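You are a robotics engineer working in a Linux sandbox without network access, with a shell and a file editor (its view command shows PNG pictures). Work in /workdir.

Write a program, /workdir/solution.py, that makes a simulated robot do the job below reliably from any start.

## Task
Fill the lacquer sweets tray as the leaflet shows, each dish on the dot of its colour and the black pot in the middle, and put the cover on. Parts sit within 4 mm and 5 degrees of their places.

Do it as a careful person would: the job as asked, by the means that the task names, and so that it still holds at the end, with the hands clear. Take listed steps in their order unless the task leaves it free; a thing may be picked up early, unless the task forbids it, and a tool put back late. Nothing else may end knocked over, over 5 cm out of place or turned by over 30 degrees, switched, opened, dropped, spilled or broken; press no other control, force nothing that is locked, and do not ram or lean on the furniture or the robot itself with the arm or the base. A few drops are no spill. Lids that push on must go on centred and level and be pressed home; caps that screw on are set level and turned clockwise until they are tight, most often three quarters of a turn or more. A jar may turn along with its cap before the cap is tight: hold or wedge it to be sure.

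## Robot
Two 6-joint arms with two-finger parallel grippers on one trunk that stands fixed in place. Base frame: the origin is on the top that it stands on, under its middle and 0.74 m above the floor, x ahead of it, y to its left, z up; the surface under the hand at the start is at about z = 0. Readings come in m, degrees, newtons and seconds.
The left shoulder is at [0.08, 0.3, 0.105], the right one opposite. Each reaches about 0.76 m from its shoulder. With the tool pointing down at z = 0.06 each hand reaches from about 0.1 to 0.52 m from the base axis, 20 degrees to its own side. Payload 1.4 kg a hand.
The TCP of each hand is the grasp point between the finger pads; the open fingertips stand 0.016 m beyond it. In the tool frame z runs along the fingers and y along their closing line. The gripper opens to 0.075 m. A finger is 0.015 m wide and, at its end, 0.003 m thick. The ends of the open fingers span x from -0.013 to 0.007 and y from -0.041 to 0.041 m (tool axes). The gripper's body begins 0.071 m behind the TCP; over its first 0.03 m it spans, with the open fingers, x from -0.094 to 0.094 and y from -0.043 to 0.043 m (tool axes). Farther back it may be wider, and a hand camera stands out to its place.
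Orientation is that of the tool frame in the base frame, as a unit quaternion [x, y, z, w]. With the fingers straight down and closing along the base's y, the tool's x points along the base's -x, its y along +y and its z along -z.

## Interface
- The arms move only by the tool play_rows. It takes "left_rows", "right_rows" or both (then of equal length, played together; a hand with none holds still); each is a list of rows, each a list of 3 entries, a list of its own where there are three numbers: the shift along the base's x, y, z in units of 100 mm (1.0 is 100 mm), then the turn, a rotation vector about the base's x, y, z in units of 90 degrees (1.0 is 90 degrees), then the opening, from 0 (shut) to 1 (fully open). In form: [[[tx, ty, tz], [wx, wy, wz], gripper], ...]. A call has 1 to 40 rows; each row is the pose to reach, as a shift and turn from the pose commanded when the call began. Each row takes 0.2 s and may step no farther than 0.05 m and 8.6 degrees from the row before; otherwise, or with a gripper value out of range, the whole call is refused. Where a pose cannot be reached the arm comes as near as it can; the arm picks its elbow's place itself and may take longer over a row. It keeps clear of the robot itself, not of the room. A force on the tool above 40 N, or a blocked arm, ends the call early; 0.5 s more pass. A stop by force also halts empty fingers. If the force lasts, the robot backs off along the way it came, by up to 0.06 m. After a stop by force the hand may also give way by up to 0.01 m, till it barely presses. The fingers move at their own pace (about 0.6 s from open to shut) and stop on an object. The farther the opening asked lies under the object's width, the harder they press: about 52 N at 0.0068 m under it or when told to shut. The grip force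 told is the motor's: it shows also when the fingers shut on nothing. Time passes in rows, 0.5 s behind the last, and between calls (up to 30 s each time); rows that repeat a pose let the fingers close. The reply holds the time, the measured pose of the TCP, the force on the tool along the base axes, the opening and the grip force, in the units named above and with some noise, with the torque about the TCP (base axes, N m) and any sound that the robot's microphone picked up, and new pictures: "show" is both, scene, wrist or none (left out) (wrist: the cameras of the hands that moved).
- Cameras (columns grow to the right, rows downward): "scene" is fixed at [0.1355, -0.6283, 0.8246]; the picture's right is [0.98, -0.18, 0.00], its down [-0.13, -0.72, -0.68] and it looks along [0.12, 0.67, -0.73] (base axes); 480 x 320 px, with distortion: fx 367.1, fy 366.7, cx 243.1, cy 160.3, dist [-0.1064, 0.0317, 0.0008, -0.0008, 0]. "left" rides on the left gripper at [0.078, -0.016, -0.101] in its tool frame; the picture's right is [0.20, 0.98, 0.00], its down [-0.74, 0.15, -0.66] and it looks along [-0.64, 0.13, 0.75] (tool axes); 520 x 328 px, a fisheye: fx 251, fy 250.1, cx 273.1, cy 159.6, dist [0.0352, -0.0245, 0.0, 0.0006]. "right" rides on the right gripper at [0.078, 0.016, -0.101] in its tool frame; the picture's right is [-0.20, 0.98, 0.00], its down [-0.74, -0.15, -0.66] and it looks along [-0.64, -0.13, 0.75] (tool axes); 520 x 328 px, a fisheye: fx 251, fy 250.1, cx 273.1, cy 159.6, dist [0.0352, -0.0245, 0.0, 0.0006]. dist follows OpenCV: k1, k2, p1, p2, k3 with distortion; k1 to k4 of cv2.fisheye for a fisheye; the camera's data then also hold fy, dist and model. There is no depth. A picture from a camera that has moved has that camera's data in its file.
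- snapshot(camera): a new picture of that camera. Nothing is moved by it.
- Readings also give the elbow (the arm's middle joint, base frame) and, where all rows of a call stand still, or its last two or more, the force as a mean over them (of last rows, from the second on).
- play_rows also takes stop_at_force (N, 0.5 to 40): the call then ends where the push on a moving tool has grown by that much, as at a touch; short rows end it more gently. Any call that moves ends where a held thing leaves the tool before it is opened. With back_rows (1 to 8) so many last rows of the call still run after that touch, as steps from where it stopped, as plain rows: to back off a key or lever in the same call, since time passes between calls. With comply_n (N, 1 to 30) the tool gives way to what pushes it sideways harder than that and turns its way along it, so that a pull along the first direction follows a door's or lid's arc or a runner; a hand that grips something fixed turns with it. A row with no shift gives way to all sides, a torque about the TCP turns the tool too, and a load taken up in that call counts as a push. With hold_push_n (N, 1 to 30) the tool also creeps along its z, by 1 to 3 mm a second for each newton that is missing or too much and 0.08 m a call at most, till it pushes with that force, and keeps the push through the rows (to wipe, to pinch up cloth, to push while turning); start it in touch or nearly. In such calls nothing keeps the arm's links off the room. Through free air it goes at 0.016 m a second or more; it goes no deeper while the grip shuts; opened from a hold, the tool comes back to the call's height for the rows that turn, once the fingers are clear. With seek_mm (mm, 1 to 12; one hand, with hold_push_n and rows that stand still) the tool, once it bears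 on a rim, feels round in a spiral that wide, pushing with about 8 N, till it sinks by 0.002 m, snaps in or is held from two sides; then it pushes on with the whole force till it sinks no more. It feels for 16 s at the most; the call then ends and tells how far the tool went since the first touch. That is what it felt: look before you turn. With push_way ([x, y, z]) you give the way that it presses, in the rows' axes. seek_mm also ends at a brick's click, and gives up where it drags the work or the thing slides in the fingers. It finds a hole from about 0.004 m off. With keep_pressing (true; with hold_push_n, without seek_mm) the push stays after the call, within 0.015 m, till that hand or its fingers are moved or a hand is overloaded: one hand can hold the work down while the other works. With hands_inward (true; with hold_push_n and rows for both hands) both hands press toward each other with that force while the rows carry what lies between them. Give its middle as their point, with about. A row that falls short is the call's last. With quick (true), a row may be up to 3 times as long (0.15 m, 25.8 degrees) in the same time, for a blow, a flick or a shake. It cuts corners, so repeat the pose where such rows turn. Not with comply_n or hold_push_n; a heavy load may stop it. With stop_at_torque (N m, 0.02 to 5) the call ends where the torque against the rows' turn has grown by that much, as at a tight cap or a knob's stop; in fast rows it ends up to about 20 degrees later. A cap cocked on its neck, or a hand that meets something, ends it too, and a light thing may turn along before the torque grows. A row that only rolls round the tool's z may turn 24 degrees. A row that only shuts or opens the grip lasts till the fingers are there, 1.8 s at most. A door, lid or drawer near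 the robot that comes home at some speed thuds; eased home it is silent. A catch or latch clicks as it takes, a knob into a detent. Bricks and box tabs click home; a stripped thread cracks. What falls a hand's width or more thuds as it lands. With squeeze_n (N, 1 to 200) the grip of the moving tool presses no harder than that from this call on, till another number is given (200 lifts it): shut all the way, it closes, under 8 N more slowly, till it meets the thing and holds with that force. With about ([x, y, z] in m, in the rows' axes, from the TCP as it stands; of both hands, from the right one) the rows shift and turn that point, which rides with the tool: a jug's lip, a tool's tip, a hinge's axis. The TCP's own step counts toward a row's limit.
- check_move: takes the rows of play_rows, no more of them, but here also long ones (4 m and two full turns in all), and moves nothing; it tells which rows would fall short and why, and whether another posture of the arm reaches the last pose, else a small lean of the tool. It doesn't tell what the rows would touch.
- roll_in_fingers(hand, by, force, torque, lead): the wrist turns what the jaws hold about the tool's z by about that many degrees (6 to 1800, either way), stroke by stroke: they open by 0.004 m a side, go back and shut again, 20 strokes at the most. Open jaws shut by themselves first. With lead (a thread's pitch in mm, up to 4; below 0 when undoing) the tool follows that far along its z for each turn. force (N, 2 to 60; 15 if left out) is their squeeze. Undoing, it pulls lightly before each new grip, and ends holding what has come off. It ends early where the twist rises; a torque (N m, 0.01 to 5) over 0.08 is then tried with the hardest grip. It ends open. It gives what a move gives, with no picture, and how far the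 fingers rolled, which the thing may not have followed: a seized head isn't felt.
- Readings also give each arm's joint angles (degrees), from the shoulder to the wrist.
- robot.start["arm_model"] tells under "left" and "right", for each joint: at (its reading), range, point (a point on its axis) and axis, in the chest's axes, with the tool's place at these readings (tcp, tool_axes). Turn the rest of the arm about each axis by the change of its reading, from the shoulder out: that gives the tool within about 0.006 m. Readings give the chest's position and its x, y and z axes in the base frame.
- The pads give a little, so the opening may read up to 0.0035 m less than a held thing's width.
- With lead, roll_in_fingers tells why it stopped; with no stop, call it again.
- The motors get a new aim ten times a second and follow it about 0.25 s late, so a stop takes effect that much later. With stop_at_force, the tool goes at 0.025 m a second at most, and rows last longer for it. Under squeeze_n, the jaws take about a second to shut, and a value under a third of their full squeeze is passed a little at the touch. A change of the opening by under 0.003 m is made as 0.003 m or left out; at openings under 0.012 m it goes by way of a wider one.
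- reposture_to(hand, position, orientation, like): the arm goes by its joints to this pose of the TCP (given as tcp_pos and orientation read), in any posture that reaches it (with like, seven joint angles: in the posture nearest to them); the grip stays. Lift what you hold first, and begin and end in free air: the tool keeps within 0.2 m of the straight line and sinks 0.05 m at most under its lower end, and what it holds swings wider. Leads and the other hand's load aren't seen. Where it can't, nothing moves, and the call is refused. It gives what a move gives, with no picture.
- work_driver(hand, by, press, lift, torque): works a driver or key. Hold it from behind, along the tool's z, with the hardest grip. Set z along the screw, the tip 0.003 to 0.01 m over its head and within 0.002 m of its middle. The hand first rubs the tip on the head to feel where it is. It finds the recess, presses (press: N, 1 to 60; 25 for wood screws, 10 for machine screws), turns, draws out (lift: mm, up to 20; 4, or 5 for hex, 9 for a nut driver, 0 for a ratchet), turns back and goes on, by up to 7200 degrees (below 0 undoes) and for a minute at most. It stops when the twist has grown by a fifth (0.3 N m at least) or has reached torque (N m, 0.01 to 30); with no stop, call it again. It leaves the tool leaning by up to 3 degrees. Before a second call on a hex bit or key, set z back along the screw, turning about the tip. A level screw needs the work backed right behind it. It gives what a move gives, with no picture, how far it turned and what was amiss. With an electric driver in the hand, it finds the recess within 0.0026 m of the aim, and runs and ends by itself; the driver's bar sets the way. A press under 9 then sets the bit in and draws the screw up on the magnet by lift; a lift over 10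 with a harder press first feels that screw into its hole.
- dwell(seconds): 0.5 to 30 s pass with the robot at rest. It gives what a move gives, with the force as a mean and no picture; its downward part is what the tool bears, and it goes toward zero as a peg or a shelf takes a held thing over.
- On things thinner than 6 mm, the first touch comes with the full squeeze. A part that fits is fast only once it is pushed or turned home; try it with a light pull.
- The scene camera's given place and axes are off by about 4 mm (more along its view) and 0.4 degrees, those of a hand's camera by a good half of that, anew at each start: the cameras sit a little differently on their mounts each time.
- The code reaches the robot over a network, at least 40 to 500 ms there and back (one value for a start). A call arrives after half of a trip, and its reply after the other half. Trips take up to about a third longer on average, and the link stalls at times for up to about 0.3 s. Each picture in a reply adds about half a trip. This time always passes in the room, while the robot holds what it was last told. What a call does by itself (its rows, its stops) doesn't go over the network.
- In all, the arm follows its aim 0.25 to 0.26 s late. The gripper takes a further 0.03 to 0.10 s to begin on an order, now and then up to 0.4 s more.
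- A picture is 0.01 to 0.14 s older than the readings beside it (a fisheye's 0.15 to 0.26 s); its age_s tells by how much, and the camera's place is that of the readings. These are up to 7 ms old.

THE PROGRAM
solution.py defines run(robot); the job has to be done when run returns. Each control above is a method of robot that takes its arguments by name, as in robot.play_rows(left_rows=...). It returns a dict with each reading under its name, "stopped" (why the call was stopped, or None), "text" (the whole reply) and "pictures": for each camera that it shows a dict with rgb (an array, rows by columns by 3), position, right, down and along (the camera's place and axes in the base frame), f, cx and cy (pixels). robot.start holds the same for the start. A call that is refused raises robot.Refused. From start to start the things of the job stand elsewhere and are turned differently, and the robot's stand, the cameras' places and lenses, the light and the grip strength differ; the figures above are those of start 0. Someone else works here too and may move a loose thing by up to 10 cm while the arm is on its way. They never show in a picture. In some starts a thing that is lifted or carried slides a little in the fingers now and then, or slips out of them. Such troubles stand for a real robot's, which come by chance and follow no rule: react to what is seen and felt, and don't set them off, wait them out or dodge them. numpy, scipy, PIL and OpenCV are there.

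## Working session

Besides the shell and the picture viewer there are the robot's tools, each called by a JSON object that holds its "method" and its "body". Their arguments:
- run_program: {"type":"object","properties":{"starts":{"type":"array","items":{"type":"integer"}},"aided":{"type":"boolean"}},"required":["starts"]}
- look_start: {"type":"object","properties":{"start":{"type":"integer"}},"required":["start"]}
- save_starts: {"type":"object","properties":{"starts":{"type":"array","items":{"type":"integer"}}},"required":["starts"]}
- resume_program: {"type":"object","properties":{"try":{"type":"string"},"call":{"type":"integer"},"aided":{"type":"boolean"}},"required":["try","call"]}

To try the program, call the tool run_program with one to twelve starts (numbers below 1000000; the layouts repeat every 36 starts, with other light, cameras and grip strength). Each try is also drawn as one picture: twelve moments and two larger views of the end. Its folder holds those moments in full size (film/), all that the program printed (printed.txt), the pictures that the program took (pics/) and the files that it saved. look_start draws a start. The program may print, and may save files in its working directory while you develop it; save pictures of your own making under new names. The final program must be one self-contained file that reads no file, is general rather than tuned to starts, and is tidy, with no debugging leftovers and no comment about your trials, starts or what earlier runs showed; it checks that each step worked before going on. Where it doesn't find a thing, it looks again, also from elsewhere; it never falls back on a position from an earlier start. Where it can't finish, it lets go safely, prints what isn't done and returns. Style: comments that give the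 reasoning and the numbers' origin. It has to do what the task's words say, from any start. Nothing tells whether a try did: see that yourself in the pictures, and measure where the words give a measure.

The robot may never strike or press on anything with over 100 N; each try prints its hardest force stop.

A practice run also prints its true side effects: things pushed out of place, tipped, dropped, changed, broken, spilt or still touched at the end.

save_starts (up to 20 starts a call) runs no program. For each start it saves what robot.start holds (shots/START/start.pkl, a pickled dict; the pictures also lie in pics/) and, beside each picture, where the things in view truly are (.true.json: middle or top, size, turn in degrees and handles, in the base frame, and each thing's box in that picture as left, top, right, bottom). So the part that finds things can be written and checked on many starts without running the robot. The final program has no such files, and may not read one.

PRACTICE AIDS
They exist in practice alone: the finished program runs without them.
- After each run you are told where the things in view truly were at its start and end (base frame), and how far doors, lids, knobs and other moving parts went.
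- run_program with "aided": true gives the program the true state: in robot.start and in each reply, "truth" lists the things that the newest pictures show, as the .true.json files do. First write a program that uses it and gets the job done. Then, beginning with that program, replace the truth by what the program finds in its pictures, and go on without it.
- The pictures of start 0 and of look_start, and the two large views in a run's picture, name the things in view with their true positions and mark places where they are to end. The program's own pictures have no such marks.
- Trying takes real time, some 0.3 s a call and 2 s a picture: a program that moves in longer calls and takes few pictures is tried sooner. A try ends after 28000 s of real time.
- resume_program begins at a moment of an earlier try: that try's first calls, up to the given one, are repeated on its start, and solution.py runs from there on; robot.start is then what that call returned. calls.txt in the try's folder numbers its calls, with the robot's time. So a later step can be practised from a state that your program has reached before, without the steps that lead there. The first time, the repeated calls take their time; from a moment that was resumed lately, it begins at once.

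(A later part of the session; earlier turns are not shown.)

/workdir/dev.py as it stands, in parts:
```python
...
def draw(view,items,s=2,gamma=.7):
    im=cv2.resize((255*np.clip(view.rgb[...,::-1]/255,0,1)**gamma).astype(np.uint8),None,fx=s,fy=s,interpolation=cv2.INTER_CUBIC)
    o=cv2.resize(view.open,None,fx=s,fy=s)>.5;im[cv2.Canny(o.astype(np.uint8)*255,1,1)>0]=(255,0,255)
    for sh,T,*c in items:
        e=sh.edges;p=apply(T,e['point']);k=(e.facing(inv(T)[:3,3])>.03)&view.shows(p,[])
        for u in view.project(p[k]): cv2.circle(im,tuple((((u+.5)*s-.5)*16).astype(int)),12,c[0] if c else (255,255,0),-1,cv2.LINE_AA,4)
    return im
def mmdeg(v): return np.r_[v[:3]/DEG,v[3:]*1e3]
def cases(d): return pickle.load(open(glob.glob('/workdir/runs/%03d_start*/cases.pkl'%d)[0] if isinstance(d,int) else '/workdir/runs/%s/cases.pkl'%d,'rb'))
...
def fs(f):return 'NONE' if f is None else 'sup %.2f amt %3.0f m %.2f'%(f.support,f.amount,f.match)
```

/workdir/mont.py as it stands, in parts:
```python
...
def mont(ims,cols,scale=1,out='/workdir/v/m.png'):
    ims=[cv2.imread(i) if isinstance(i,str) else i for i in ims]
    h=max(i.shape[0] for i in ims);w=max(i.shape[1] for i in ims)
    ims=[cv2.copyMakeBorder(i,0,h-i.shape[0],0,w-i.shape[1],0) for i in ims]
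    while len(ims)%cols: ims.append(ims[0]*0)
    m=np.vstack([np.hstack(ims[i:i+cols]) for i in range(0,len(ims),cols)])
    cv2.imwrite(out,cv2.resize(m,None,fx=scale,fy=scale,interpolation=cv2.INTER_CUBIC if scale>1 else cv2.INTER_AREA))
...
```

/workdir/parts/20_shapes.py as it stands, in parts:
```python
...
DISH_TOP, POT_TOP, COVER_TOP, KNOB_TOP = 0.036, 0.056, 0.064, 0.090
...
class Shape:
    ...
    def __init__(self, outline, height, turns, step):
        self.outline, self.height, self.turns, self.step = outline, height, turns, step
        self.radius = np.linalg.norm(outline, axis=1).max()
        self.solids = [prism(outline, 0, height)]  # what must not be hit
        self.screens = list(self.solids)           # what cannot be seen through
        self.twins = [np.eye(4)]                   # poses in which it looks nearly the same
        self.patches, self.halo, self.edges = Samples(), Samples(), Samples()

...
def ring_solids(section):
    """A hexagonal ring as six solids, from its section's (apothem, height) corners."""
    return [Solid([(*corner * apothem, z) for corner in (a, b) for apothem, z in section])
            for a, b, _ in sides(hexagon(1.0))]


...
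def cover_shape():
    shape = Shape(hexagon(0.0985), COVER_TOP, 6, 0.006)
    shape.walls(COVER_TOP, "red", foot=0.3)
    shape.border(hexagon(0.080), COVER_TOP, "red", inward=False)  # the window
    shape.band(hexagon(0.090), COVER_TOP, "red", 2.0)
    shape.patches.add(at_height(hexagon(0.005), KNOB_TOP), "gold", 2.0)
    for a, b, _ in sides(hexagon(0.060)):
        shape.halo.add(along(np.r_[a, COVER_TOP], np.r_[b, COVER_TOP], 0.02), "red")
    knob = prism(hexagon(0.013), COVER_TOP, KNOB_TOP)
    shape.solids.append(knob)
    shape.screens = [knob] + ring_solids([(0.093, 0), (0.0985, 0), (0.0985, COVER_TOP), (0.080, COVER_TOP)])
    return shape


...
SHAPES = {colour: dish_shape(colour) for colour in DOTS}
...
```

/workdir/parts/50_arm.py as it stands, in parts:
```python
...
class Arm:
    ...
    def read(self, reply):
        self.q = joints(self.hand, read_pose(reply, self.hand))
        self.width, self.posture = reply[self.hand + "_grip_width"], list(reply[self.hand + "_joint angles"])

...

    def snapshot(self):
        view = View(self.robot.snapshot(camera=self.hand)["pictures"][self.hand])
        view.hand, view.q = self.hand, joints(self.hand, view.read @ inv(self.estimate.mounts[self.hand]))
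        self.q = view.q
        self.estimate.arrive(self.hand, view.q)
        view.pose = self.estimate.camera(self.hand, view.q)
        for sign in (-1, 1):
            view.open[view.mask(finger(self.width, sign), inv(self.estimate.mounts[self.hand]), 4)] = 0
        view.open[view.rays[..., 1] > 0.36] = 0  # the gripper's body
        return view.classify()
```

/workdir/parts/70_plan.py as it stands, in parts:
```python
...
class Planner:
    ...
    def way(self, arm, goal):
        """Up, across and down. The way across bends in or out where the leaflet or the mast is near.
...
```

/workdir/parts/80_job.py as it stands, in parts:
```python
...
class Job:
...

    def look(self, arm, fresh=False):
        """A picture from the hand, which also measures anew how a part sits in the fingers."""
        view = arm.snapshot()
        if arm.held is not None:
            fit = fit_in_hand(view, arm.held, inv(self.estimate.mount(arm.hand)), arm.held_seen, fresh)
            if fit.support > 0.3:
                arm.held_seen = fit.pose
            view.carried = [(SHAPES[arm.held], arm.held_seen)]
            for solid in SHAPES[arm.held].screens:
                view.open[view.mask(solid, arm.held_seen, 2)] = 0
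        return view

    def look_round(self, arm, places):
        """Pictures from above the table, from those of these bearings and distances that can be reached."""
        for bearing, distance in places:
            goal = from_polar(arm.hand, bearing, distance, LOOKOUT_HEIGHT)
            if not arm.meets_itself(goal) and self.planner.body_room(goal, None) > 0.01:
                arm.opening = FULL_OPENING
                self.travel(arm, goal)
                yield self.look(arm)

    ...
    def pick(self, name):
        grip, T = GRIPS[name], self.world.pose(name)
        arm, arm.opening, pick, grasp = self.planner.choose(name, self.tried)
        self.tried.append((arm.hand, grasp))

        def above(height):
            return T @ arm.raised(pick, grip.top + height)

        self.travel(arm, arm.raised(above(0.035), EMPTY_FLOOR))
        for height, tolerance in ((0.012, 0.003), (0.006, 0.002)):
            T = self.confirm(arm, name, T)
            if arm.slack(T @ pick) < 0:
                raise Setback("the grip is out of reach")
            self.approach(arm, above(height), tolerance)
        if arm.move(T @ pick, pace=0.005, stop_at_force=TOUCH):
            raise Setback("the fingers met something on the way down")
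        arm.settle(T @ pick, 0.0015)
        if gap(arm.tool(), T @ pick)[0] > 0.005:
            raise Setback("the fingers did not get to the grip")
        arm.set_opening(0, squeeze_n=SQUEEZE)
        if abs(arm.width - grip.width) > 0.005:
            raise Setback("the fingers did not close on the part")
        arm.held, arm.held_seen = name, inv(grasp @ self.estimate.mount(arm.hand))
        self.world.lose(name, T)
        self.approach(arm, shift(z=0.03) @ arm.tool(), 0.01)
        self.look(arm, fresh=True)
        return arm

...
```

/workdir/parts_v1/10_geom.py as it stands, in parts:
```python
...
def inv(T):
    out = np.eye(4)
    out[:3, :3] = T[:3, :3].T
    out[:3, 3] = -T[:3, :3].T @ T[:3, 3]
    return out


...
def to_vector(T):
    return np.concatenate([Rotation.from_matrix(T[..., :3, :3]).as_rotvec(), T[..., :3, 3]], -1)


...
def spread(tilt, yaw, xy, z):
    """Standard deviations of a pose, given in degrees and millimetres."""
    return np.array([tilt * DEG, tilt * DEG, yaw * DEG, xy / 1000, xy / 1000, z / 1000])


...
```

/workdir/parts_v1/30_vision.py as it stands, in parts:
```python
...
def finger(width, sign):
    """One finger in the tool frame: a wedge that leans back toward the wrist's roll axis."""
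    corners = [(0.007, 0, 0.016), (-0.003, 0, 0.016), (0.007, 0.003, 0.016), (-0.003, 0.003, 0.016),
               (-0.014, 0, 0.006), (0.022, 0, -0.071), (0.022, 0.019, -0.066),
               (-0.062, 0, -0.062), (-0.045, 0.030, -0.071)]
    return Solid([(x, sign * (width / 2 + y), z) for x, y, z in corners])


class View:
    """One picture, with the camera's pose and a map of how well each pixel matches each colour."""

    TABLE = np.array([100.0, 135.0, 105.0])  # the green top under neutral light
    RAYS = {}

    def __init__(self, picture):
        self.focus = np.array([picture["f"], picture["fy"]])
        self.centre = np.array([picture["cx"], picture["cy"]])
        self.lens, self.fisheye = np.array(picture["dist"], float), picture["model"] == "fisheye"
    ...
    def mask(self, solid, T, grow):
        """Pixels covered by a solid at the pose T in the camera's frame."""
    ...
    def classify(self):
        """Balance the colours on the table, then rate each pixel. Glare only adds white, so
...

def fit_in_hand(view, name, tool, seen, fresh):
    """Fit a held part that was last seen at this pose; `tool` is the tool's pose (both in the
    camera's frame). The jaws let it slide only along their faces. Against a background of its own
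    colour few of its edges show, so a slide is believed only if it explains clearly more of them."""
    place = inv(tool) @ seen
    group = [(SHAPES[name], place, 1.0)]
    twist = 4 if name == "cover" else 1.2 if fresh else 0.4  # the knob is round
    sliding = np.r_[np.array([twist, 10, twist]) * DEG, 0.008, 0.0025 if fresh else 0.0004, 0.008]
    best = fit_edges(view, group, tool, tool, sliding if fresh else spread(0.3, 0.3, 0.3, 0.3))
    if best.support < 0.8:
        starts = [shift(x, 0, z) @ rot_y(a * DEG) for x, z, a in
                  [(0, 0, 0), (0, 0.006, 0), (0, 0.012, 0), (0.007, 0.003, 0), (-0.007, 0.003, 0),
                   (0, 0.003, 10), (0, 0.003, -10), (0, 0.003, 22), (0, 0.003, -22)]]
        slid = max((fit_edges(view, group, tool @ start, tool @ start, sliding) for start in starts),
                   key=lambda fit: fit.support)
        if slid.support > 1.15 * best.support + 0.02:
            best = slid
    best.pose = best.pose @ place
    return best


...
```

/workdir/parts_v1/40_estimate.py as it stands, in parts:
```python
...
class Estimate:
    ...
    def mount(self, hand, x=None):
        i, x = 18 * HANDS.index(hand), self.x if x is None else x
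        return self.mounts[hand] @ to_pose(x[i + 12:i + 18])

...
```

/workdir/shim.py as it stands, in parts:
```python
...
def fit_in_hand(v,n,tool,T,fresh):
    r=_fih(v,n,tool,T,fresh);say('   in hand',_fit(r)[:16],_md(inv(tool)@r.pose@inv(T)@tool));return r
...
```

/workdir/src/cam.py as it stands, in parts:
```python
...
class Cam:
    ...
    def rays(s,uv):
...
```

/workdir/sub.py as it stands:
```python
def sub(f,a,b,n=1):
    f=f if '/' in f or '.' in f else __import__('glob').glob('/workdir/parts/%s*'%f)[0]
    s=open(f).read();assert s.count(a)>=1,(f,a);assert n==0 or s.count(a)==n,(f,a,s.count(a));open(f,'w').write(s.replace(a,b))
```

```bash
cd /workdir && cat dev.py cases.py t21.py t25.py t27.py t13.py mont.py; ls runs runs/015*
```

```text
import glob,pickle,time,sys
for _f in sorted(glob.glob('/workdir/parts/*.py')): exec(compile(open(_f).read(),_f,'exec'))
from mont import mont
np.set_printoptions(precision=2,suppress=True,linewidth=170,sign=' ',floatmode='fixed')
NAME={'lacquer sweets tray':'tray','melon seed pot':'pot','lacquer cover':'cover','leaflet':'leaflet',**{c+' sweets dish':c for c in DOTS}}
def tposes(things): return {NAME[t['name']]:shift(t['centre'][0],t['centre'][1],t['foot_top_z'][0])@rot_z(t['yaw']*DEG) for t in things if t['name'] in NAME}
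def toolpose(r,h):
    T=shift(*r[h+'_tcp_pos']);T[:3,:3]=Rotation.from_quat(r[h+'_orientation']).as_matrix();return T
def draw(view,items,s=2,gamma=.7):
    im=cv2.resize((255*np.clip(view.rgb[...,::-1]/255,0,1)**gamma).astype(np.uint8),None,fx=s,fy=s,interpolation=cv2.INTER_CUBIC)
    o=cv2.resize(view.open,None,fx=s,fy=s)>.5;im[cv2.Canny(o.astype(np.uint8)*255,1,1)>0]=(255,0,255)
    for sh,T,*c in items:
        e=sh.edges;p=apply(T,e['point']);k=(e.facing(inv(T)[:3,3])>.03)&view.shows(p,[])
        for u in view.project(p[k]): cv2.circle(im,tuple((((u+.5)*s-.5)*16).astype(int)),12,c[0] if c else (255,255,0),-1,cv2.LINE_AA,4)
    return im
def mmdeg(v): return np.r_[v[:3]/DEG,v[3:]*1e3]
def cases(d): return pickle.load(open(glob.glob('/workdir/runs/%03d_start*/cases.pkl'%d)[0] if isinstance(d,int) else '/workdir/runs/%s/cases.pkl'%d,'rb'))
def cview(c):
    v=View(c['pic']);v.pose=c['cam'];v.hand=c['hand']
    for sign in (-1,1): v.open[v.mask(finger(c['width'],sign),inv(c['mount']),4)]=0
    v.open[v.rays[...,1]>.36]=0
    return v.classify()
def cshow(c,names=('tray',),s=1.5,marks=True):
    v=cview(c);it=[(SHAPES[n],inv(v.pose)@c['poses'][n],(0,255,0)) for n in names if n in c['poses']]+([(SHAPES[c['held']],c['held_seen'])] if c['held'] else [])
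    return draw(v,it if marks else [],s)
def cworld(c):
    est=Estimate({});w=World(est)
    for n,T in c['poses'].items():
        if n in c['seated']:w.seated[n]=c['seated'][n]
        elif n in c['flat']:w.lay(n,T)
        else:w.askew[n]=T
    return w
def fs(f):return 'NONE' if f is None else 'sup %.2f amt %3.0f m %.2f'%(f.support,f.amount,f.match)
# cases.py <run dir>...: replay a run with its own solution.py; store per snapshot the program's belief after using the picture
import sys,pickle,numpy as np,io,contextlib,glob,cv2
def load(d):
    log=pickle.load(open(d+'/log.pkl','rb'));fs={c:sorted(glob.glob(d+'/pics/*_%s.png'%c),key=lambda f:int(f.split('/')[-1].split('_')[0])) for c in ('left','right','scene')}
    for n,k,r in log:
        r.setdefault('text',' '.join(v for a,v in r.items() if 'fall short' in a))
        for c,p in (r.get('pictures') or {}).items():p['rgb']=cv2.imread(fs[c].pop(0))[...,::-1].copy()
    log[0][2]['replay']=True;return log
class Done(BaseException):pass
class Replay:
    class Refused(Exception):pass
    def __init__(s,log,hook):s.log=log;s.i=0;s.start=log[0][2];s.hook=hook
    def __getattr__(s,n):
        def call(**k):
            s.hook(s.i);s.i+=1
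            if s.i>=len(s.log) or s.log[s.i][0]!=n:raise Done
            return s.log[s.i][2]
        return call
for d in sys.argv[1:] if __name__=='__main__' else []:
    d,_,lim=d.partition(':');log=load(d)[:int(lim or 9999)];G={};exec(open(d+'/solution.py').read(),G);out={}
    def hook(i):
        if log[i][0]=='snapshot' and log[i][1]['camera']!='scene':
            J=G['JOB'];h=log[i][1]['camera'];arm=J.arms[h=='right'];cam=J.estimate.camera(h,arm.q);w=J.world
            out[i]=dict(hand=h,pic=log[i][2]['pictures'][h],truth=dict(G['REC'].truth),width=arm.width,mount=J.estimate.mounts[h],cam=cam,held=arm.held,held_seen=arm.held_seen,
                poses={n:w.pose(n) for n in w.known()},seated=dict(w.seated),flat=set(w.flat))
    try:
        with contextlib.redirect_stdout(io.StringIO()):G['run'](Replay(log,hook))
    except Done:pass
    pickle.dump(out,open(d+'/cases.pkl','wb'));print(d,len(out),max(out),len(log))
exec(open('dev.py').read());C=cases('013_start3')
def carry(c):
    v=cview(c)
    if c['held']:
        v.carried=[(SHAPES[c['held']],c['held_seen'])]
        for s in SHAPES[c['held']].screens:v.open[v.mask(s,c['held_seen'],2)]=0
    return v
rng=np.random.default_rng(0);ims=[]
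for i in (297,305,415,427):
    c=C[i];c['poses'].update({k:C[295]['poses'][k] for k in C[295]['poses'] if k!='cover'});v=carry(c);w=cworld(dict(c,flat={'tray'}));T=inv(v.pose)@w.pose('tray')
    shape,group=w.model('tray')
    for wt,ws in ((1,.3),(1,1),(.3,1),(0.001,1)):
        g=[(s,p,wt if k==0 else ws) for k,(s,p,_) in enumerate(group)]
        f=fit_edges(v,g,T,T,spread(2,6,15,6),v.carried)
        wrong=[]
        for k in range(8):
            a=rng.uniform(0,7);S=f.pose@shift(.03*np.cos(a),.03*np.sin(a))@rot_z(rng.normal()*.3);wrong.append(fit_edges(v,g,S,S,spread(2,6,15,6),v.carried).support)
        print(i,wt,ws,fs(f),mmdeg(to_vector(inv(T)@f.pose)),'wrong',np.array(wrong))
    print([ (n,'%.2f'%fit_edges(v,[gg],f.pose,f.pose,spread(.01,.01,.01,.01),v.carried+[(s,f.pose@p) for s,p,_ in group if s is not gg[0]]).support) for n,gg in zip(['tray',*w.seated],group)])
    if i in (297,427): ims.append(draw(v,[],2.5)[:520,250:1100])
mont(ims,2)
exec(open('dev.py').read())
ims=[]
for d,I in (('015_start2',(281,284,331,334)),('015_start8',(303,307,312,346,439))):
    C=cases(d)
    for i in I:
        c=C[i];v=cview(c)
        for s in SHAPES['cover'].screens:v.open[v.mask(s,c['held_seen'],2)]=0
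        ims.append(draw(v,[(SHAPES['cover'],c['held_seen'])],1.25))
mont(ims,3)
exec(open('dev.py').read())
import types
def bare(c):
    v=View(c['pic']);v.pose=c['cam'];v.hand=c['hand'];v.open[v.rays[...,1]>.36]=0;return v.classify()
R=[]
for d in ['013_start0','013_start3']+['015_start%d'%s for s in (0,3,2,21,27,8)]:
    for i,c in cases(d).items():
        n=c['held']
        if n in (None,'cover') or 'tray' not in c['poses'] or n not in c['truth'] or c['truth'][n]['tilt']>2:continue
        tp=tposes(c['truth'].values());X=inv(tp['tray'])@tp[n];X[2,3]=c['truth'][n]['centre'][2]-SHAPES[n].height/2
        if not(.02<X[2,3]<.06) or np.hypot(*(X[:2,3]-seat(n)[:2,3]))>.01:continue
        v=cview(c);w=cworld(dict(c,flat={'tray'}));v.carried=[(SHAPES[n],c['held_seen'])];v.open[v.mask(SHAPES[n].solids[0],c['held_seen'],2)]=0
        T=inv(v.pose)@w.pose('tray');ft=w.fit(v,'tray',T,T,spread(2,6,15,6));tool=inv(c['mount']);row=[]
        b=bare(c);fing=[(types.SimpleNamespace(screens=[finger(c['width']+.008,s) for s in (-1,1)]),tool)]
        place=inv(tool)@c['held_seen'];g=[(SHAPES[n],place,1.)];sl=np.r_[np.array([1.2,10,1.2])*DEG,.008,.0025,.008]
        f=fit_edges(b,g,tool,tool,sl,fing)
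        for H in (c['held_seen'],f.pose@place):
            E=inv(T)@H;D=inv(X)@E;D=D@nearest_turn(n,D,np.eye(4))
            Rt=(inv(H)@tool)[:3,:3];ax=rot_z(yaw_of(inv(H)@tool@DOWN))[:3,:3]   # level tool axes
            E0=X@nearest_turn(n,X,E);e=to_vector(inv(E0)@E);row+=[*(ax.T@e[3:]*1e3),e[2]/DEG]
        tilt=to_vector(rot_z(-yaw_of(inv(H)@tool@DOWN))@inv(H)@tool@DOWN)[1]/DEG
        R.append(row+[tilt,f.support,f.amount,c['hand']=='right']);print(d,i,n[:3],np.array(R[-1]))
R=np.array(R);pickle.dump(R,open('v/R.pkl','wb'))
for h in (0,1):print('mean',R[R[:,-1]==h].mean(0),'\nsd  ',R[R[:,-1]==h].std(0))
# planner dry run on the true layouts
exec(open('dev.py').read())
import json
class Fake:
    def __init__(s,st):s.start=st
    def check_move(s,**k):return {'text':''}
def truth(i):
    d={}
    for f in glob.glob('shots/%d/pics/*.true.json'%i): d.update(tposes(json.load(open(f))['things']))
    return d
def setup(i,rng=None):
    st=pickle.load(open('shots/%d/start.pkl'%i,'rb'));rb=Fake(st);tp=truth(i)
    est=Estimate({h:inv(read_pose(st,h))@View(st['pictures'][h]).read for h in HANDS});arms=[Arm(rb,h,est) for h in HANDS];w=World(est)
    for n,T in tp.items():
        if n=='leaflet': w.askew[n]=T@shift(y=-.0965)
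        else: w.lay(n,T)
    if rng is not None:
        for k in (0,18): est.x[k:k+6]=rng.normal(size=6)*est.STEADY
    return w,arms,Planner(w,arms)
def goto(pl,arm,T):
    way=pl.way(arm,T)
    if way is None:raise Setback('no way')
    arm.q=joints(arm.hand,way[-1])-arm.estimate.offsets(arm.hand);return way
def dry(w,arms,pl):
    out=''
    for n in STEPS:
        if w.pose(n) is None: out+=' ?'+n;continue
        out+=' |'
        for k in range(4):
            try:
                arm,_,pick,g=pl.choose(n,[]);P=w.pose(n)
                goto(pl,arm,arm.raised(P@pick,max(EMPTY_FLOOR,GRIPS[n].top+.035)));arm.q=joints(arm.hand,arm.within_reach([shift(z=.03)@P@pick])[0])-arm.estimate.offsets(arm.hand)
                arm.held=n;arm.held_seen=inv(arm.estimate.mount(arm.hand))@inv(g);w.forget(n)
                out+=' %s%d'%(arm.hand[0],round(to_vector(rot_z(-yaw_of(g@DOWN))@g@DOWN)[1]/DEG))+('L%d'%round(gap(pick,g)[1]/DEG) if gap(pick,g)[1]>.01 else '')
                c=pl.seat_costs(arm,n,g[None],0)[0]
                S=pl.seats(n)[c.argmin()] if np.isfinite(c.min()) else pl.spot_for(arm)
                way=goto(pl,arm,shift(z=.06)@S@g);lean=max(tilt_of(T@inv(g)) for T in way)/DEG
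                if lean>20: out+='(%d)'%lean
                arm.held=None
                if np.isfinite(c.min()): w.seated[n]=seat(n);break
                w.lay(n,S)
            except Setback as e:
                out+=' FAIL %s: %s'%(n,e);w.forget(n)
                for a in arms:a.held=None
                break
    return out
if __name__=='__main__':
  for i in (map(int,sys.argv[1:]) if sys.argv[1:] else range(36)):
    t0=time.time();o=dry(*setup(i));print('%2d %2.0fs'%(i,time.time()-t0),o,flush=True)
import sys,cv2,numpy as np
def mont(ims,cols,scale=1,out='/workdir/v/m.png'):
    ims=[cv2.imread(i) if isinstance(i,str) else i for i in ims]
    h=max(i.shape[0] for i in ims);w=max(i.shape[1] for i in ims)
    ims=[cv2.copyMakeBorder(i,0,h-i.shape[0],0,w-i.shape[1],0) for i in ims]
    while len(ims)%cols: ims.append(ims[0]*0)
    m=np.vstack([np.hstack(ims[i:i+cols]) for i in range(0,len(ims),cols)])
    cv2.imwrite(out,cv2.resize(m,None,fx=scale,fy=scale,interpolation=cv2.INTER_CUBIC if scale>1 else cv2.INTER_AREA))
if __name__=='__main__': mont(sys.argv[3:],int(sys.argv[1]),float(sys.argv[2]))
runs:
002_start1
004_start0
005_start0
006_start14
007_start10
007_start13
007_start15
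007_start2
007_start20
007_start23
007_start25
007_start27
007_start31
007_start34
007_start5
008_start15
008_start25
008_start31
009_start16
010_start16
011_start0
012_start0
013_start0
013_start3
014_start16
015_start0
015_start2
015_start21
015_start27
015_start3
015_start8

runs/015_start0:
calls.txt
cases.pkl
film
film.png
log.pkl
pics
printed.txt
solution.py

runs/015_start2:
calls.txt
cases.pkl
film
film.png
log.pkl
pics
printed.txt
solution.py

runs/015_start21:
calls.txt
cases.pkl
film
film.png
log.pkl
pics
printed.txt
solution.py

runs/015_start27:
calls.txt
cases.pkl
film
film.png
log.pkl
pics
printed.txt
solution.py

runs/015_start3:
calls.txt
cases.pkl
film
film.png
log.pkl
pics
printed.txt
solution.py

runs/015_start8:
calls.txt
cases.pkl
film
film.png
log.pkl
pics
printed.txt
solution.py
```

```bash
cd /workdir && python3 t25.py && cat runs/015_start2/printed.txt | grep -n -A60 '== pick cover' | cut -c1-200 | head -90
```

```text
270:265   439 == pick cover left tilt 35 lean 0 open 50 at [481.7 -93.0   0.0] q [-40.8  54.4  37.7  54.9  12.2  18.0]
271-267   446    track cover sup 0.91 amt 118 match 0.61 [ -1.4   0.7   0.1][  0.8  -8.3  13.3]
272-269   448    track cover sup 0.91 amt 127 match 0.63 [  0.9   0.3   0.3][  3.0   2.8  -1.5]
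273-273   455    play left {'stop_at_force': 15} stopped: None width 49.6 F [  9.1  -7.4   2.4] [ -0.5  -0.2   0.1][  0.9  -0.6  -1.7]
274-276   459    settled [  0.1   0.5  -0.2][  3.3  -0.6   1.8] F [  4.3  -4.5   1.5]
275-277   462    play left {'squeeze_n': 30} stopped: None width 25.3 F [  2.8  -3.2   0.7] 
276-279   464    in hand sup 0.86 amt 109 [  0.1  -1.0  -0.0][ -0.4   0.4  -3.5]
277-279   464 == insert cover
278-281   469    in hand sup 0.97 amt 123 [  0.1   0.1  -0.0][  0.0  -0.0  -0.0]
279-281   469    track tray sup 0.37 amt  44 match 0.20 [  0.0  -0.1  -0.1][  0.5  -0.1  -0.4]
280-281   469    held vs seat [  0.5   0.9   0.6][ -5.1   1.0  71.5] TRUE [ -3.1  -0.7  68.5] yaw 1 tilt 1
281-283   473    settled [  0.0   0.3  -0.1][  1.1  -0.7   0.1] F [ -1.7   0.3  -4.5]
282-284   473    in hand sup 0.97 amt 123 [ -0.0   0.0   0.0][  0.0  -0.0   0.0]
283-284   473    track tray NONE 
284-284   473    detect tray False NONE 
285-cover: the tray is no longer there
286-288   487    detect tray False sup 0.73 amt 230 match 0.66 [ -0.4   1.6 -82.4][287.0 212.9   2.6]
287-288   487 == insert cover
288-291   501    in hand sup 0.97 amt 125 [  2.0  -5.5   0.8][  1.8  -0.1   2.4]
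289-291   501    track tray sup 0.33 amt  42 match 0.18 [  0.0   0.0   0.1][ -2.6  -1.8   0.8]
290-291   501    held vs seat [ -1.8  -4.7  -1.6][  3.8  -3.3  65.5] TRUE [  1.7  -3.2  51.5] yaw -2 tilt 5
291-294   506    settled [  0.0   0.3  -0.1][  0.2   0.3  -0.3] F [  0.6   0.2  -2.6]
292-295   506    in hand sup 0.98 amt 127 [ -0.1   0.0   0.0][ -0.0  -0.0   0.0]
293-295   506    track tray NONE 
294-295   506    detect tray False NONE 
295-cover: the tray is no longer there
296-299   520    detect tray False sup 0.70 amt 221 match 0.67 [  0.0   1.3 -82.2][287.3 213.3   0.3]
297-299   520 == insert cover
298-302   533    in hand sup 0.91 amt 110 [  2.8  -9.3   2.8][  0.9  -0.0  -0.3]
299-302   533    track tray sup 0.44 amt  64 match 0.20 [  0.8   0.8   0.3][ -2.4  -0.0   2.2]
300-302   533    held vs seat [ -1.5  -8.5  -3.6][ 10.5  -3.8  68.3] TRUE [  4.7  -3.5  45.5] yaw -4 tilt 9
301-304   538    settled [  0.4   0.3   0.1][  0.5  -0.4   0.7] F [ -3.0   1.2  -4.9]
302-305   538    in hand sup 0.97 amt 117 [ -0.0   0.0   0.0][ -0.0  -0.0   0.0]
303-305   538    track tray NONE 
304-305   538    detect tray False NONE 
305-cover: the tray is no longer there
306-309   552    detect tray False sup 0.71 amt 223 match 0.69 [  0.1   1.0 -82.2][286.3 213.4   0.8]
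307-309   552 == set down cover
308-312   566    in hand sup 0.97 amt 118 [ -0.2  -0.9   0.2][ -0.2   0.1  -0.1]
309-314   570    play left {'stop_at_force': 15} stopped: stopped in row 5 (left hand): the force on the tool changed by as much as was asked; the commanded pose now lies on the row's line, as far alo
310-317   574    track cover sup 0.82 amt 100 match 0.53 [  1.1   0.3   0.8][ -0.2   4.0   0.8]
311:318   574 == pick cover left tilt 0 lean 0 open 50 at [292.3 451.1   0.0] q [ 33.9  10.1 102.7  67.2  -0.0  -6.5]
312-321   583    track cover sup 0.86 amt 110 match 0.62 [  0.8   0.1   0.4][  0.7   0.6   0.1]
313-323   585    track cover sup 0.81 amt 103 match 0.60 [  0.7   0.2   0.0][  0.3  -0.3   0.3]
314-326   591    play left {'stop_at_force': 15} stopped: None width 50.2 F [  0.5   0.0   1.5] [ -0.1   0.2  -0.1][  0.1   0.3   0.2]
315-326   591    settled [ -0.1   0.2  -0.1][  0.1   0.3   0.2] F [  0.5   0.0   1.5]
316-327   594    play left {'squeeze_n': 30} stopped: None width 25.5 F [  0.0   0.2  -0.1] 
317-329   596    in hand sup 0.73 amt  88 [ -0.8  -0.1   0.2][  1.2   0.2  -1.6]
318-329   596 == insert cover
319-331   601    in hand sup 0.88 amt 106 [ -0.0  -0.0   0.0][ -0.0  -0.0  -0.0]
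320-331   601    track tray sup 0.35 amt  78 match 0.14 [  1.5   0.5   0.6][ -3.0   2.4   0.6]
321-331   601    held vs seat [ -0.7  -0.3  -0.0][  4.0  -3.0  68.1] TRUE [  3.8  -2.4  66.5] yaw -0 tilt 1
322-333   605    settled [  0.1  -0.1  -0.1][ -0.3  -0.0   0.5] F [  3.3  -2.6  -0.6]
323-334   605    in hand sup 0.87 amt 104 [ -0.0  -0.0   0.0][ -0.0  -0.0  -0.0]
324-334   605    track tray NONE 
325-334   605    detect tray False NONE 
326-cover: the tray is no longer there
327-338   620    detect tray False sup 0.65 amt 202 match 0.62 [ -0.1   0.9 -82.3][286.8 213.8   0.5]
328-338   620 == insert cover
329-341   632    in hand sup 0.57 amt  65 [  2.6 -12.6   9.2][ -0.4   0.3   3.0]
330-341   632    track tray sup 0.42 amt  90 match 0.16 [  1.0   0.1   0.5][  1.8  -0.0  -2.0]
331-341   632    held vs seat [ -2.9 -12.9  -9.1][ 17.4  -5.3  70.8] TRUE [  9.0  -0.9  40.5] yaw -9 tilt 14
332-345   639    settled [  0.1  -0.0  -0.0][  0.0   0.2  -0.2] F [ -2.6   1.8  -4.2]
333-346   639    in hand sup 0.74 amt  85 [  0.1   0.0  -0.0][ -0.0   0.2  -0.1]
334-346   639    track tray NONE 
335-346   639    detect tray False NONE 
336-cover: the tray is no longer there
337-350   654    detect tray False sup 0.67 amt 218 match 0.62 [  0.0   0.7 -82.1][285.2 212.4   0.1]
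338-350   654 == insert cover
339-353   668    in hand sup 0.70 amt  84 [ -2.4  -7.6  -3.3][  2.0  -0.0   5.2]
340-353   668    track tray sup 0.40 amt 116 match 0.22 [ -0.7  -0.2  -2.6][ 24.8 -28.8   2.8]
341-353   668    RELAID tray [ -0.7  -0.2  -2.6][ 24.8 -28.8   2.8]
342-cover: the tray has moved
343-354   671 == set down cover
344-356   679    in hand sup 0.70 amt  82 [  0.2   7.9   0.6][ -1.3  -0.0  -0.2]
345-360   686    play left {'stop_at_force': 15} stopped: stopped in row 3 (left hand): the force on the tool changed by as much as was asked; the commanded pose now lies on the row's line, as far alo
346-363   690    track cover sup 0.62 amt  83 match 0.56 [ -0.9   0.8  -0.8][  0.5  -2.1   4.5]
347:364   690 == pick cover left tilt 5 lean 0 open 50 at [247.7 -125.0   0.0] q [-59.9  43.4  54.9  80.9   4.9 -99.5]
348-367   695    track cover sup 0.73 amt 101 match 0.60 [ -0.4   0.8  -0.0][ -0.5  -0.2   2.7]
349-369   697    track cover sup 0.72 amt  92 match 0.62 [ -0.5   0.5   0.0][ -1.0  -0.5   1.9]
350-371   702    play left {'stop_at_force': 15} stopped: None width 49.6 F [  4.2  -6.5   1.0] [ -0.2   0.0  -0.1][ -0.7   0.0   1.8]
351-372   703    settled [ -0.1   0.1   0.1][  0.5  -0.2   0.6] F [  4.0  -5.6   1.0]
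352-373   706    play left {'squeeze_n': 30} stopped: None width 25.4 F [  3.3  -5.7   1.1] 
353-375   708    in hand sup 0.74 amt  90 [  0.3   0.3   0.1][ -1.1   0.3  -1.2]
354-375   708 == insert cover
355-377   713    in hand sup 0.94 amt 113 [  0.1  12.0  -0.5][ -1.9   0.0  -1.4]
356-377   713    track tray NONE 
357-377   713    detect tray False NONE 
358-cover: the tray is no longer there
359-381   728    detect tray False sup 0.71 amt 239 match 0.75 [  0.5   0.6 -83.8][258.1 189.3   1.4]
```

View /workdir/v/m.png

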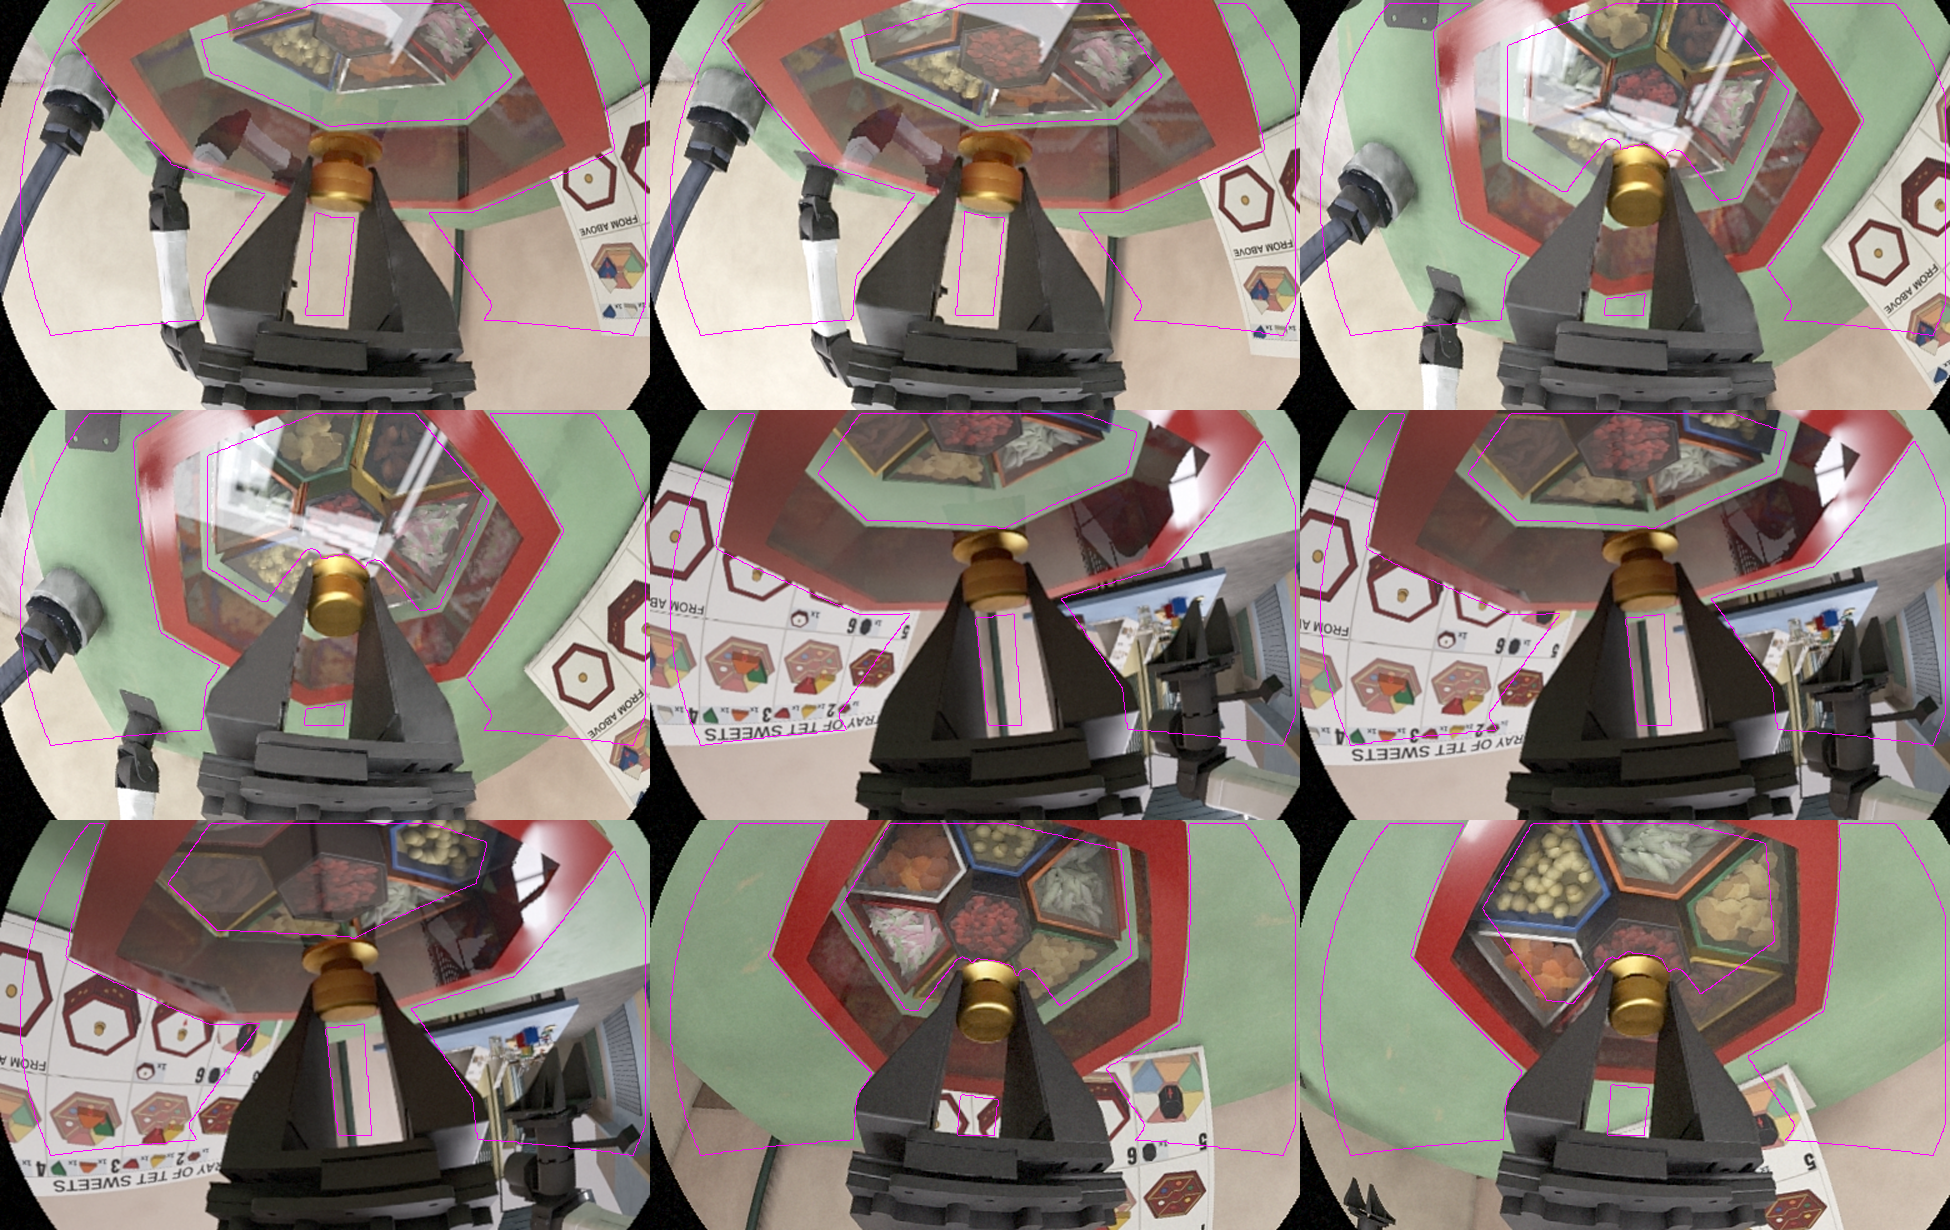

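```bash
cd /workdir && grep -h '^cpu' runs/015*/printed.txt; cp -r parts parts_v2 && cat > e1.py <<'EOF'
from sub import sub
# cover: true walls as screens, only the top is masked
sub('20','''        self.twins = [np.eye(4)]                   # poses in which it looks nearly the same
''','''        self.masks = list(self.solids)             # what lies in front of everything else when it is held
        self.twins = [np.eye(4)]                   # poses in which it looks nearly the same
''')
sub('20','''    shape.screens = [knob] + ring_solids([(0.093, 0), (0.0985, 0), (0.0985, COVER_TOP), (0.080, COVER_TOP)])
''','''    shape.masks = [knob] + ring_solids(list(itertools.product((0.080, 0.0985), (COVER_TOP - 0.003, COVER_TOP))))
    shape.screens = shape.masks + ring_solids(list(itertools.product((0.093, 0.0985), (0, COVER_TOP))))
''')
sub('30','''class View:
''','''class Jaws:
    """Both fingers, as things that stand in the camera's way."""

    def __init__(self, width):
        self.screens = [finger(width, sign) for sign in (-1, 1)]


class View:
''')
sub('30','''def fit_in_hand(view, name, tool, seen, fresh):''','''def fit_in_hand(view, name, tool, width, seen, fresh):''')
sub('30','''    group = [(SHAPES[name], place, 1.0)]
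    twist''','''    group = [(SHAPES[name], place, 1.0)]
    jaws = [(Jaws(width + 0.008), tool)]  # set wide, so that the edges between them stay in sight
    twist''')
sub('30','''sliding if fresh else spread(0.3, 0.3, 0.3, 0.3))''','''sliding if fresh else spread(0.3, 0.3, 0.3, 0.3), jaws)''')
sub('30','''tool @ start, tool @ start, sliding) for''','''tool @ start, tool @ start, sliding, jaws) for''')
sub('50','''    def snapshot(self):
        view''','''    def look(self, fresh=False):
        """A picture from the hand, which also measures anew how a part sits in the fingers."""
        view''')
sub('50','''        for sign in (-1, 1):
            view.open[view.mask(finger(self.width, sign), inv(self.estimate.mounts[self.hand]), 4)] = 0
        view.open[view.rays[..., 1] > 0.36] = 0  # the gripper's body
        return view.classify()
''','''        view.open[view.rays[..., 1] > 0.36] = 0  # the gripper's body
        view.classify()
        tool = inv(self.estimate.mount(self.hand))
        if self.held is not None:
            fit = fit_in_hand(view, self.held, tool, self.width, self.held_seen, fresh)
            if fit.support > 0.3:
                self.held_seen = fit.pose
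            view.carried = [(SHAPES[self.held], self.held_seen)]
            for solid in SHAPES[self.held].masks:
                view.open[view.mask(solid, self.held_seen, 2)] = 0
        for solid in Jaws(self.width).screens:
            view.open[view.mask(solid, tool, 4)] = 0
        return view
''')
s=open('parts/80_job.py').read()
a=s.index('    def look(self, arm');b=s.index('    def look_round')
s=s[:a]+s[b:]
s=s.replace('self.look(arm, fresh=True)','arm.look(fresh=True)').replace('self.look(arm)','arm.look()')
open('parts/80_job.py','w').write(s)
EOF
python3 e1.py && cat > t28.py <<'EOF'
# new in-hand fit against the old belief, on all recorded looks
exec(open('dev.py').read())
def bare(c):
    v=View(c['pic']);v.pose=c['cam'];v.hand=c['hand'];v.open[v.rays[...,1]>.36]=0;return v.classify()
S={}
for d in ['013_start0','013_start3']+['015_start%d'%s for s in (0,3,2,21,27,8)]:
    prev=None
    for i,c in cases(d).items():
        n=c['held']
        if n is None:prev=None;continue
        v=bare(c);tool=inv(c['mount']);fresh=prev is None
        start=c['held_seen'] if fresh else prev
        f=fit_in_hand(v,n,tool,c['width'],start,fresh);prev=f.pose if f.support>.3 else start
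        D=lambda A,B:mmdeg(to_vector(inv(tool)@A@inv(B)@tool))
        S.setdefault(n,[]).append(f.support)
        step=D(f.pose,start);old=D(f.pose,c['held_seen'])
        if (not fresh and np.abs(step).max()>1) or np.abs(old).max()>3 or f.support<.4:print(d,i,n,'fresh' if fresh else '',fs(f)[:16],'step',step,'vs old',old)
for n in S:print(n,len(S[n]),np.percentile(S[n],[0,10,50,90]))
EOF
time python3 t28.py
```

```text
cpu 36 real 401
cpu 88 real 1384
cpu 25 real 260
cpu 30 real 349
cpu 47 real 602
cpu 78 real 1271
013_start3 68 red fresh sup 0.13 amt  14 step [ 0.25  4.58 -0.23 -2.55 -0.67 -0.59] vs old [ 0.25  4.58 -0.23 -2.55 -0.67 -0.59]
013_start3 73 red  sup 0.10 amt  12 step [ 0.01  1.18 -0.00  6.64  0.01  5.79] vs old [ 0.01  1.18 -0.00  6.64  0.01  5.79]
013_start3 75 red  sup 0.28 amt  32 step [-0.06 -0.62  0.06 -3.28 -0.03 17.32] vs old [-0.06 -0.62  0.06 -3.28 -0.03 17.32]
013_start3 79 red  sup 0.43 amt  51 step [-0.14  0.27  0.02  5.06  0.30  3.41] vs old [-0.02  0.05 -0.00 -0.10  0.10  0.28]
013_start3 99 red  sup 0.71 amt 115 step [-0.16  1.71 -0.55  1.10 -0.13 -0.35] vs old [-0.41  1.19 -0.31  0.95 -0.77 -1.38]
013_start3 128 orange fresh sup 0.68 amt 112 step [-0.89  1.88 -1.22  2.50 -2.18 -4.44] vs old [-0.89  1.88 -1.22  2.50 -2.18 -4.44]
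013_start3 130 orange  sup 0.51 amt  83 step [ 0.02 -0.02  0.04 -0.21  0.02  0.14] vs old [-0.89  1.82 -1.21  2.45 -2.14 -4.37]
013_start3 241 blue  sup 0.38 amt  60 step [-0.06  0.01  0.09  0.07  0.08  0.06] vs old [-0.24  0.35 -0.07  0.06  0.08 -0.21]
013_start3 244 blue  sup 0.39 amt  62 step [-0.02  0.05  0.05 -0.04  0.02  0.05] vs old [-0.25  0.29 -0.09  0.12  0.17 -0.19]
013_start3 305 cover  sup 0.84 amt 101 step [ 0.17 -0.05 -1.03 -0.49  0.02  4.23] vs old [-0.01 -0.07 -0.00  0.09 -0.01  0.04]
013_start3 315 cover  sup 0.70 amt  87 step [ 0.34  0.23 -0.71 -0.45 -0.02  6.16] vs old [-0.01 -0.09 -0.01  0.10 -0.03  0.04]
013_start3 331 cover  sup 0.63 amt  78 step [ 0.77 -8.27  0.78  2.27  0.09  0.68] vs old [-0.01  0.07 -0.01 -0.07 -0.02  0.00]
013_start3 333 cover  sup 0.71 amt  89 step [-1.57 -1.41 -0.37 -0.69  0.92 -0.05] vs old [-0.02 -0.03  0.04 -0.07 -0.03 -0.04]
013_start3 335 cover  sup 0.81 amt 101 step [ 0.57 15.78  0.06 -3.99 -0.37 -0.01] vs old [-0.01 -0.04  0.00  0.02 -0.04  0.01]
013_start3 417 cover  sup 0.74 amt  90 step [-0.05  0.53 -1.18 -0.31 -0.00  5.64] vs old [-0.01  0.00  0.01 -0.03 -0.03 -0.02]
013_start3 419 cover  sup 0.72 amt  90 step [ 0.33  0.28  0.09 -0.28 -0.24  1.88] vs old [-0.23  0.37  0.31 -0.04 -0.18 -1.29]
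013_start3 425 cover  sup 0.72 amt  91 step [-0.03  0.10 -0.64 -0.27 -0.03  7.41] vs old [-0.02  0.01  0.01 -0.01 -0.05  0.00]
013_start3 427 cover  sup 0.72 amt  90 step [ 0.05  1.74  0.05  0.62 -0.17  0.51] vs old [-0.04  0.19 -0.02 -0.01 -0.07  0.02]
015_start3 146 orange  sup 0.82 amt 130 step [-0.02 -1.02  0.17  0.31  0.00  5.80] vs old [ 0.13  0.22  0.34  0.15 -0.12 -0.47]
015_start2 64 yellow  sup 0.87 amt 142 step [-0.00 -4.23  0.20  0.36  0.08  5.74] vs old [-0.60  0.59 -0.31  0.03 -0.32 -0.36]
015_start2 157 green  sup 0.46 amt  75 step [ 0.01 -3.76 -0.09  1.40  0.04  6.68] vs old [ 0.28 -0.57  0.48  0.77 -0.05 -2.33]
015_start2 356 cover  sup 0.68 amt  84 step [ 0.19  7.85  0.60 -1.50  0.03 -0.82] vs old [-0.08 -0.04 -0.04  0.02 -0.11  0.02]
015_start2 377 cover  sup 0.91 amt 117 step [ 0.06 11.97 -0.54 -2.33 -0.01 -2.32] vs old [ 0.02  0.02 -0.01  0.00  0.02  0.00]
015_start21 27 yellow fresh sup 0.67 amt 110 step [-0.63  0.97 -1.17  2.04  0.44 -3.24] vs old [-0.63  0.97 -1.17  2.04  0.44 -3.24]
015_start21 29 yellow  sup 0.70 amt 114 step [-0.09 -0.07  0.11  0.06 -0.08 -0.06] vs old [-0.76  1.07 -1.10  2.09  0.37 -3.26]
015_start21 33 yellow  sup 0.67 amt 110 step [-0.13 -0.11 -0.02  0.00  0.03 -0.09] vs old [-0.94  1.09 -1.18  2.08  0.39 -3.26]
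015_start21 36 yellow  sup 0.67 amt 109 step [-0.10 -0.03  0.00  0.03 -0.02 -0.06] vs old [-1.05  1.16 -1.20  2.10  0.34 -3.28]
015_start21 42 yellow  sup 0.71 amt 116 step [-0.05 -0.09  0.16 -0.11 -0.05  0.02] vs old [-1.26  0.86 -1.02  1.73  0.31 -3.11]
015_start8 272 pot  sup 0.68 amt  42 step [ 0.04 -3.47 -0.01  0.39 -0.09  1.80] vs old [ 0.07  3.61  0.57  1.64 -0.18 -3.26]
015_start8 274 pot  sup 0.54 amt  40 step [ 0.05 -0.03 -0.00 -0.03 -0.06 -0.08] vs old [ 0.16  3.63  0.61  1.69 -0.33 -3.21]
015_start8 279 pot  sup 0.46 amt  34 step [ 0.02 -0.06 -0.01 -0.09  0.02 -0.14] vs old [ 0.21  3.60  0.63  1.67 -0.41 -3.25]
015_start8 285 pot  sup 0.42 amt  31 step [ 0.03  0.02  0.02 -0.01 -0.03 -0.01] vs old [ 0.24  3.63  0.67  1.66 -0.43 -3.23]
015_start8 353 cover fresh sup 0.26 amt  33 step [ 5.18  2.56  6.05 -1.43  1.33 -4.36] vs old [ 5.18  2.56  6.05 -1.43  1.33 -4.36]
015_start8 358 cover  sup 0.95 amt 121 step [ 2.75 -1.17  6.85 -0.53  0.72  5.79] vs old [-0.16  0.02 -0.08 -0.07 -0.26 -0.01]
015_start8 365 cover fresh sup 0.94 amt 122 step [ 4.72  3.97 -3.07 -4.13  2.92 -8.22] vs old [ 4.72  3.97 -3.07 -4.13  2.92 -8.22]
015_start8 375 cover fresh sup 0.30 amt  39 step [ -1.85 -10.43  -0.46   1.38   2.83  19.02] vs old [ -1.85 -10.43  -0.46   1.38   2.83  19.02]
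015_start8 433 cover  sup 0.87 amt 107 step [-0.21  1.67 -0.19  0.54  0.21  0.12] vs old [ 0.07  0.03  0.06  0.08  0.08  0.09]
yellow 54 [ 0.63  0.67  0.82  0.94]
red 36 [ 0.10  0.45  0.66  0.77]
orange 37 [ 0.51  0.67  0.83  0.90]
green 27 [ 0.41  0.46  0.54  0.69]
white 23 [ 0.54  0.59  0.85  0.93]
blue 15 [ 0.38  0.40  0.56  0.67]
pot 15 [ 0.42  0.43  0.50  0.72]
cover 78 [ 0.26  0.68  0.84  0.95]
real	0m32.657s
user	0m32.501s
sys	0m0.400s
```

```bash
cd /workdir && cat > t29.py <<'EOF'
exec(open('dev.py').read())
def bare(c):
    v=View(c['pic']);v.pose=c['cam'];v.hand=c['hand'];v.open[v.rays[...,1]>.36]=0;return v.classify()
ims=[]
for d,i in (('013_start3',68),('013_start3',75),('013_start3',128),('015_start21',27),('015_start8',272),('015_start8',353)):
    c=cases(d)[i];n=c['held'];v=bare(c);tool=inv(c['mount'])
    f=fit_in_hand(v,n,tool,c['width'],c['held_seen'],True)
    im=draw(v,[(SHAPES[n],c['held_seen'],(0,255,0)),(SHAPES[n],f.pose,(255,255,0))],2.5)
    ims.append(im[60:660,330:1030] if n!='cover' else cv2.resize(im,(700,440)));print(d,i,c['width'],c['truth'][n]['centre'],c['truth'][n]['tilt'])
mont(ims,3)
EOF
python3 t29.py
```

```text
013_start3 68 0.0 [0.337, 0.205, 0.018] 0
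013_start3 75 0.0 [0.337, 0.205, 0.018] 0
013_start3 128 0.0557 [0.451, 0.267, 0.044] 0
015_start21 27 0.0555 [0.229, -0.219, 0.047] 0
015_start8 272 0.0495 [0.406, 0.149, 0.101] 2
015_start8 353 0.0267 [0.413, 0.141, 0.124] 14
```

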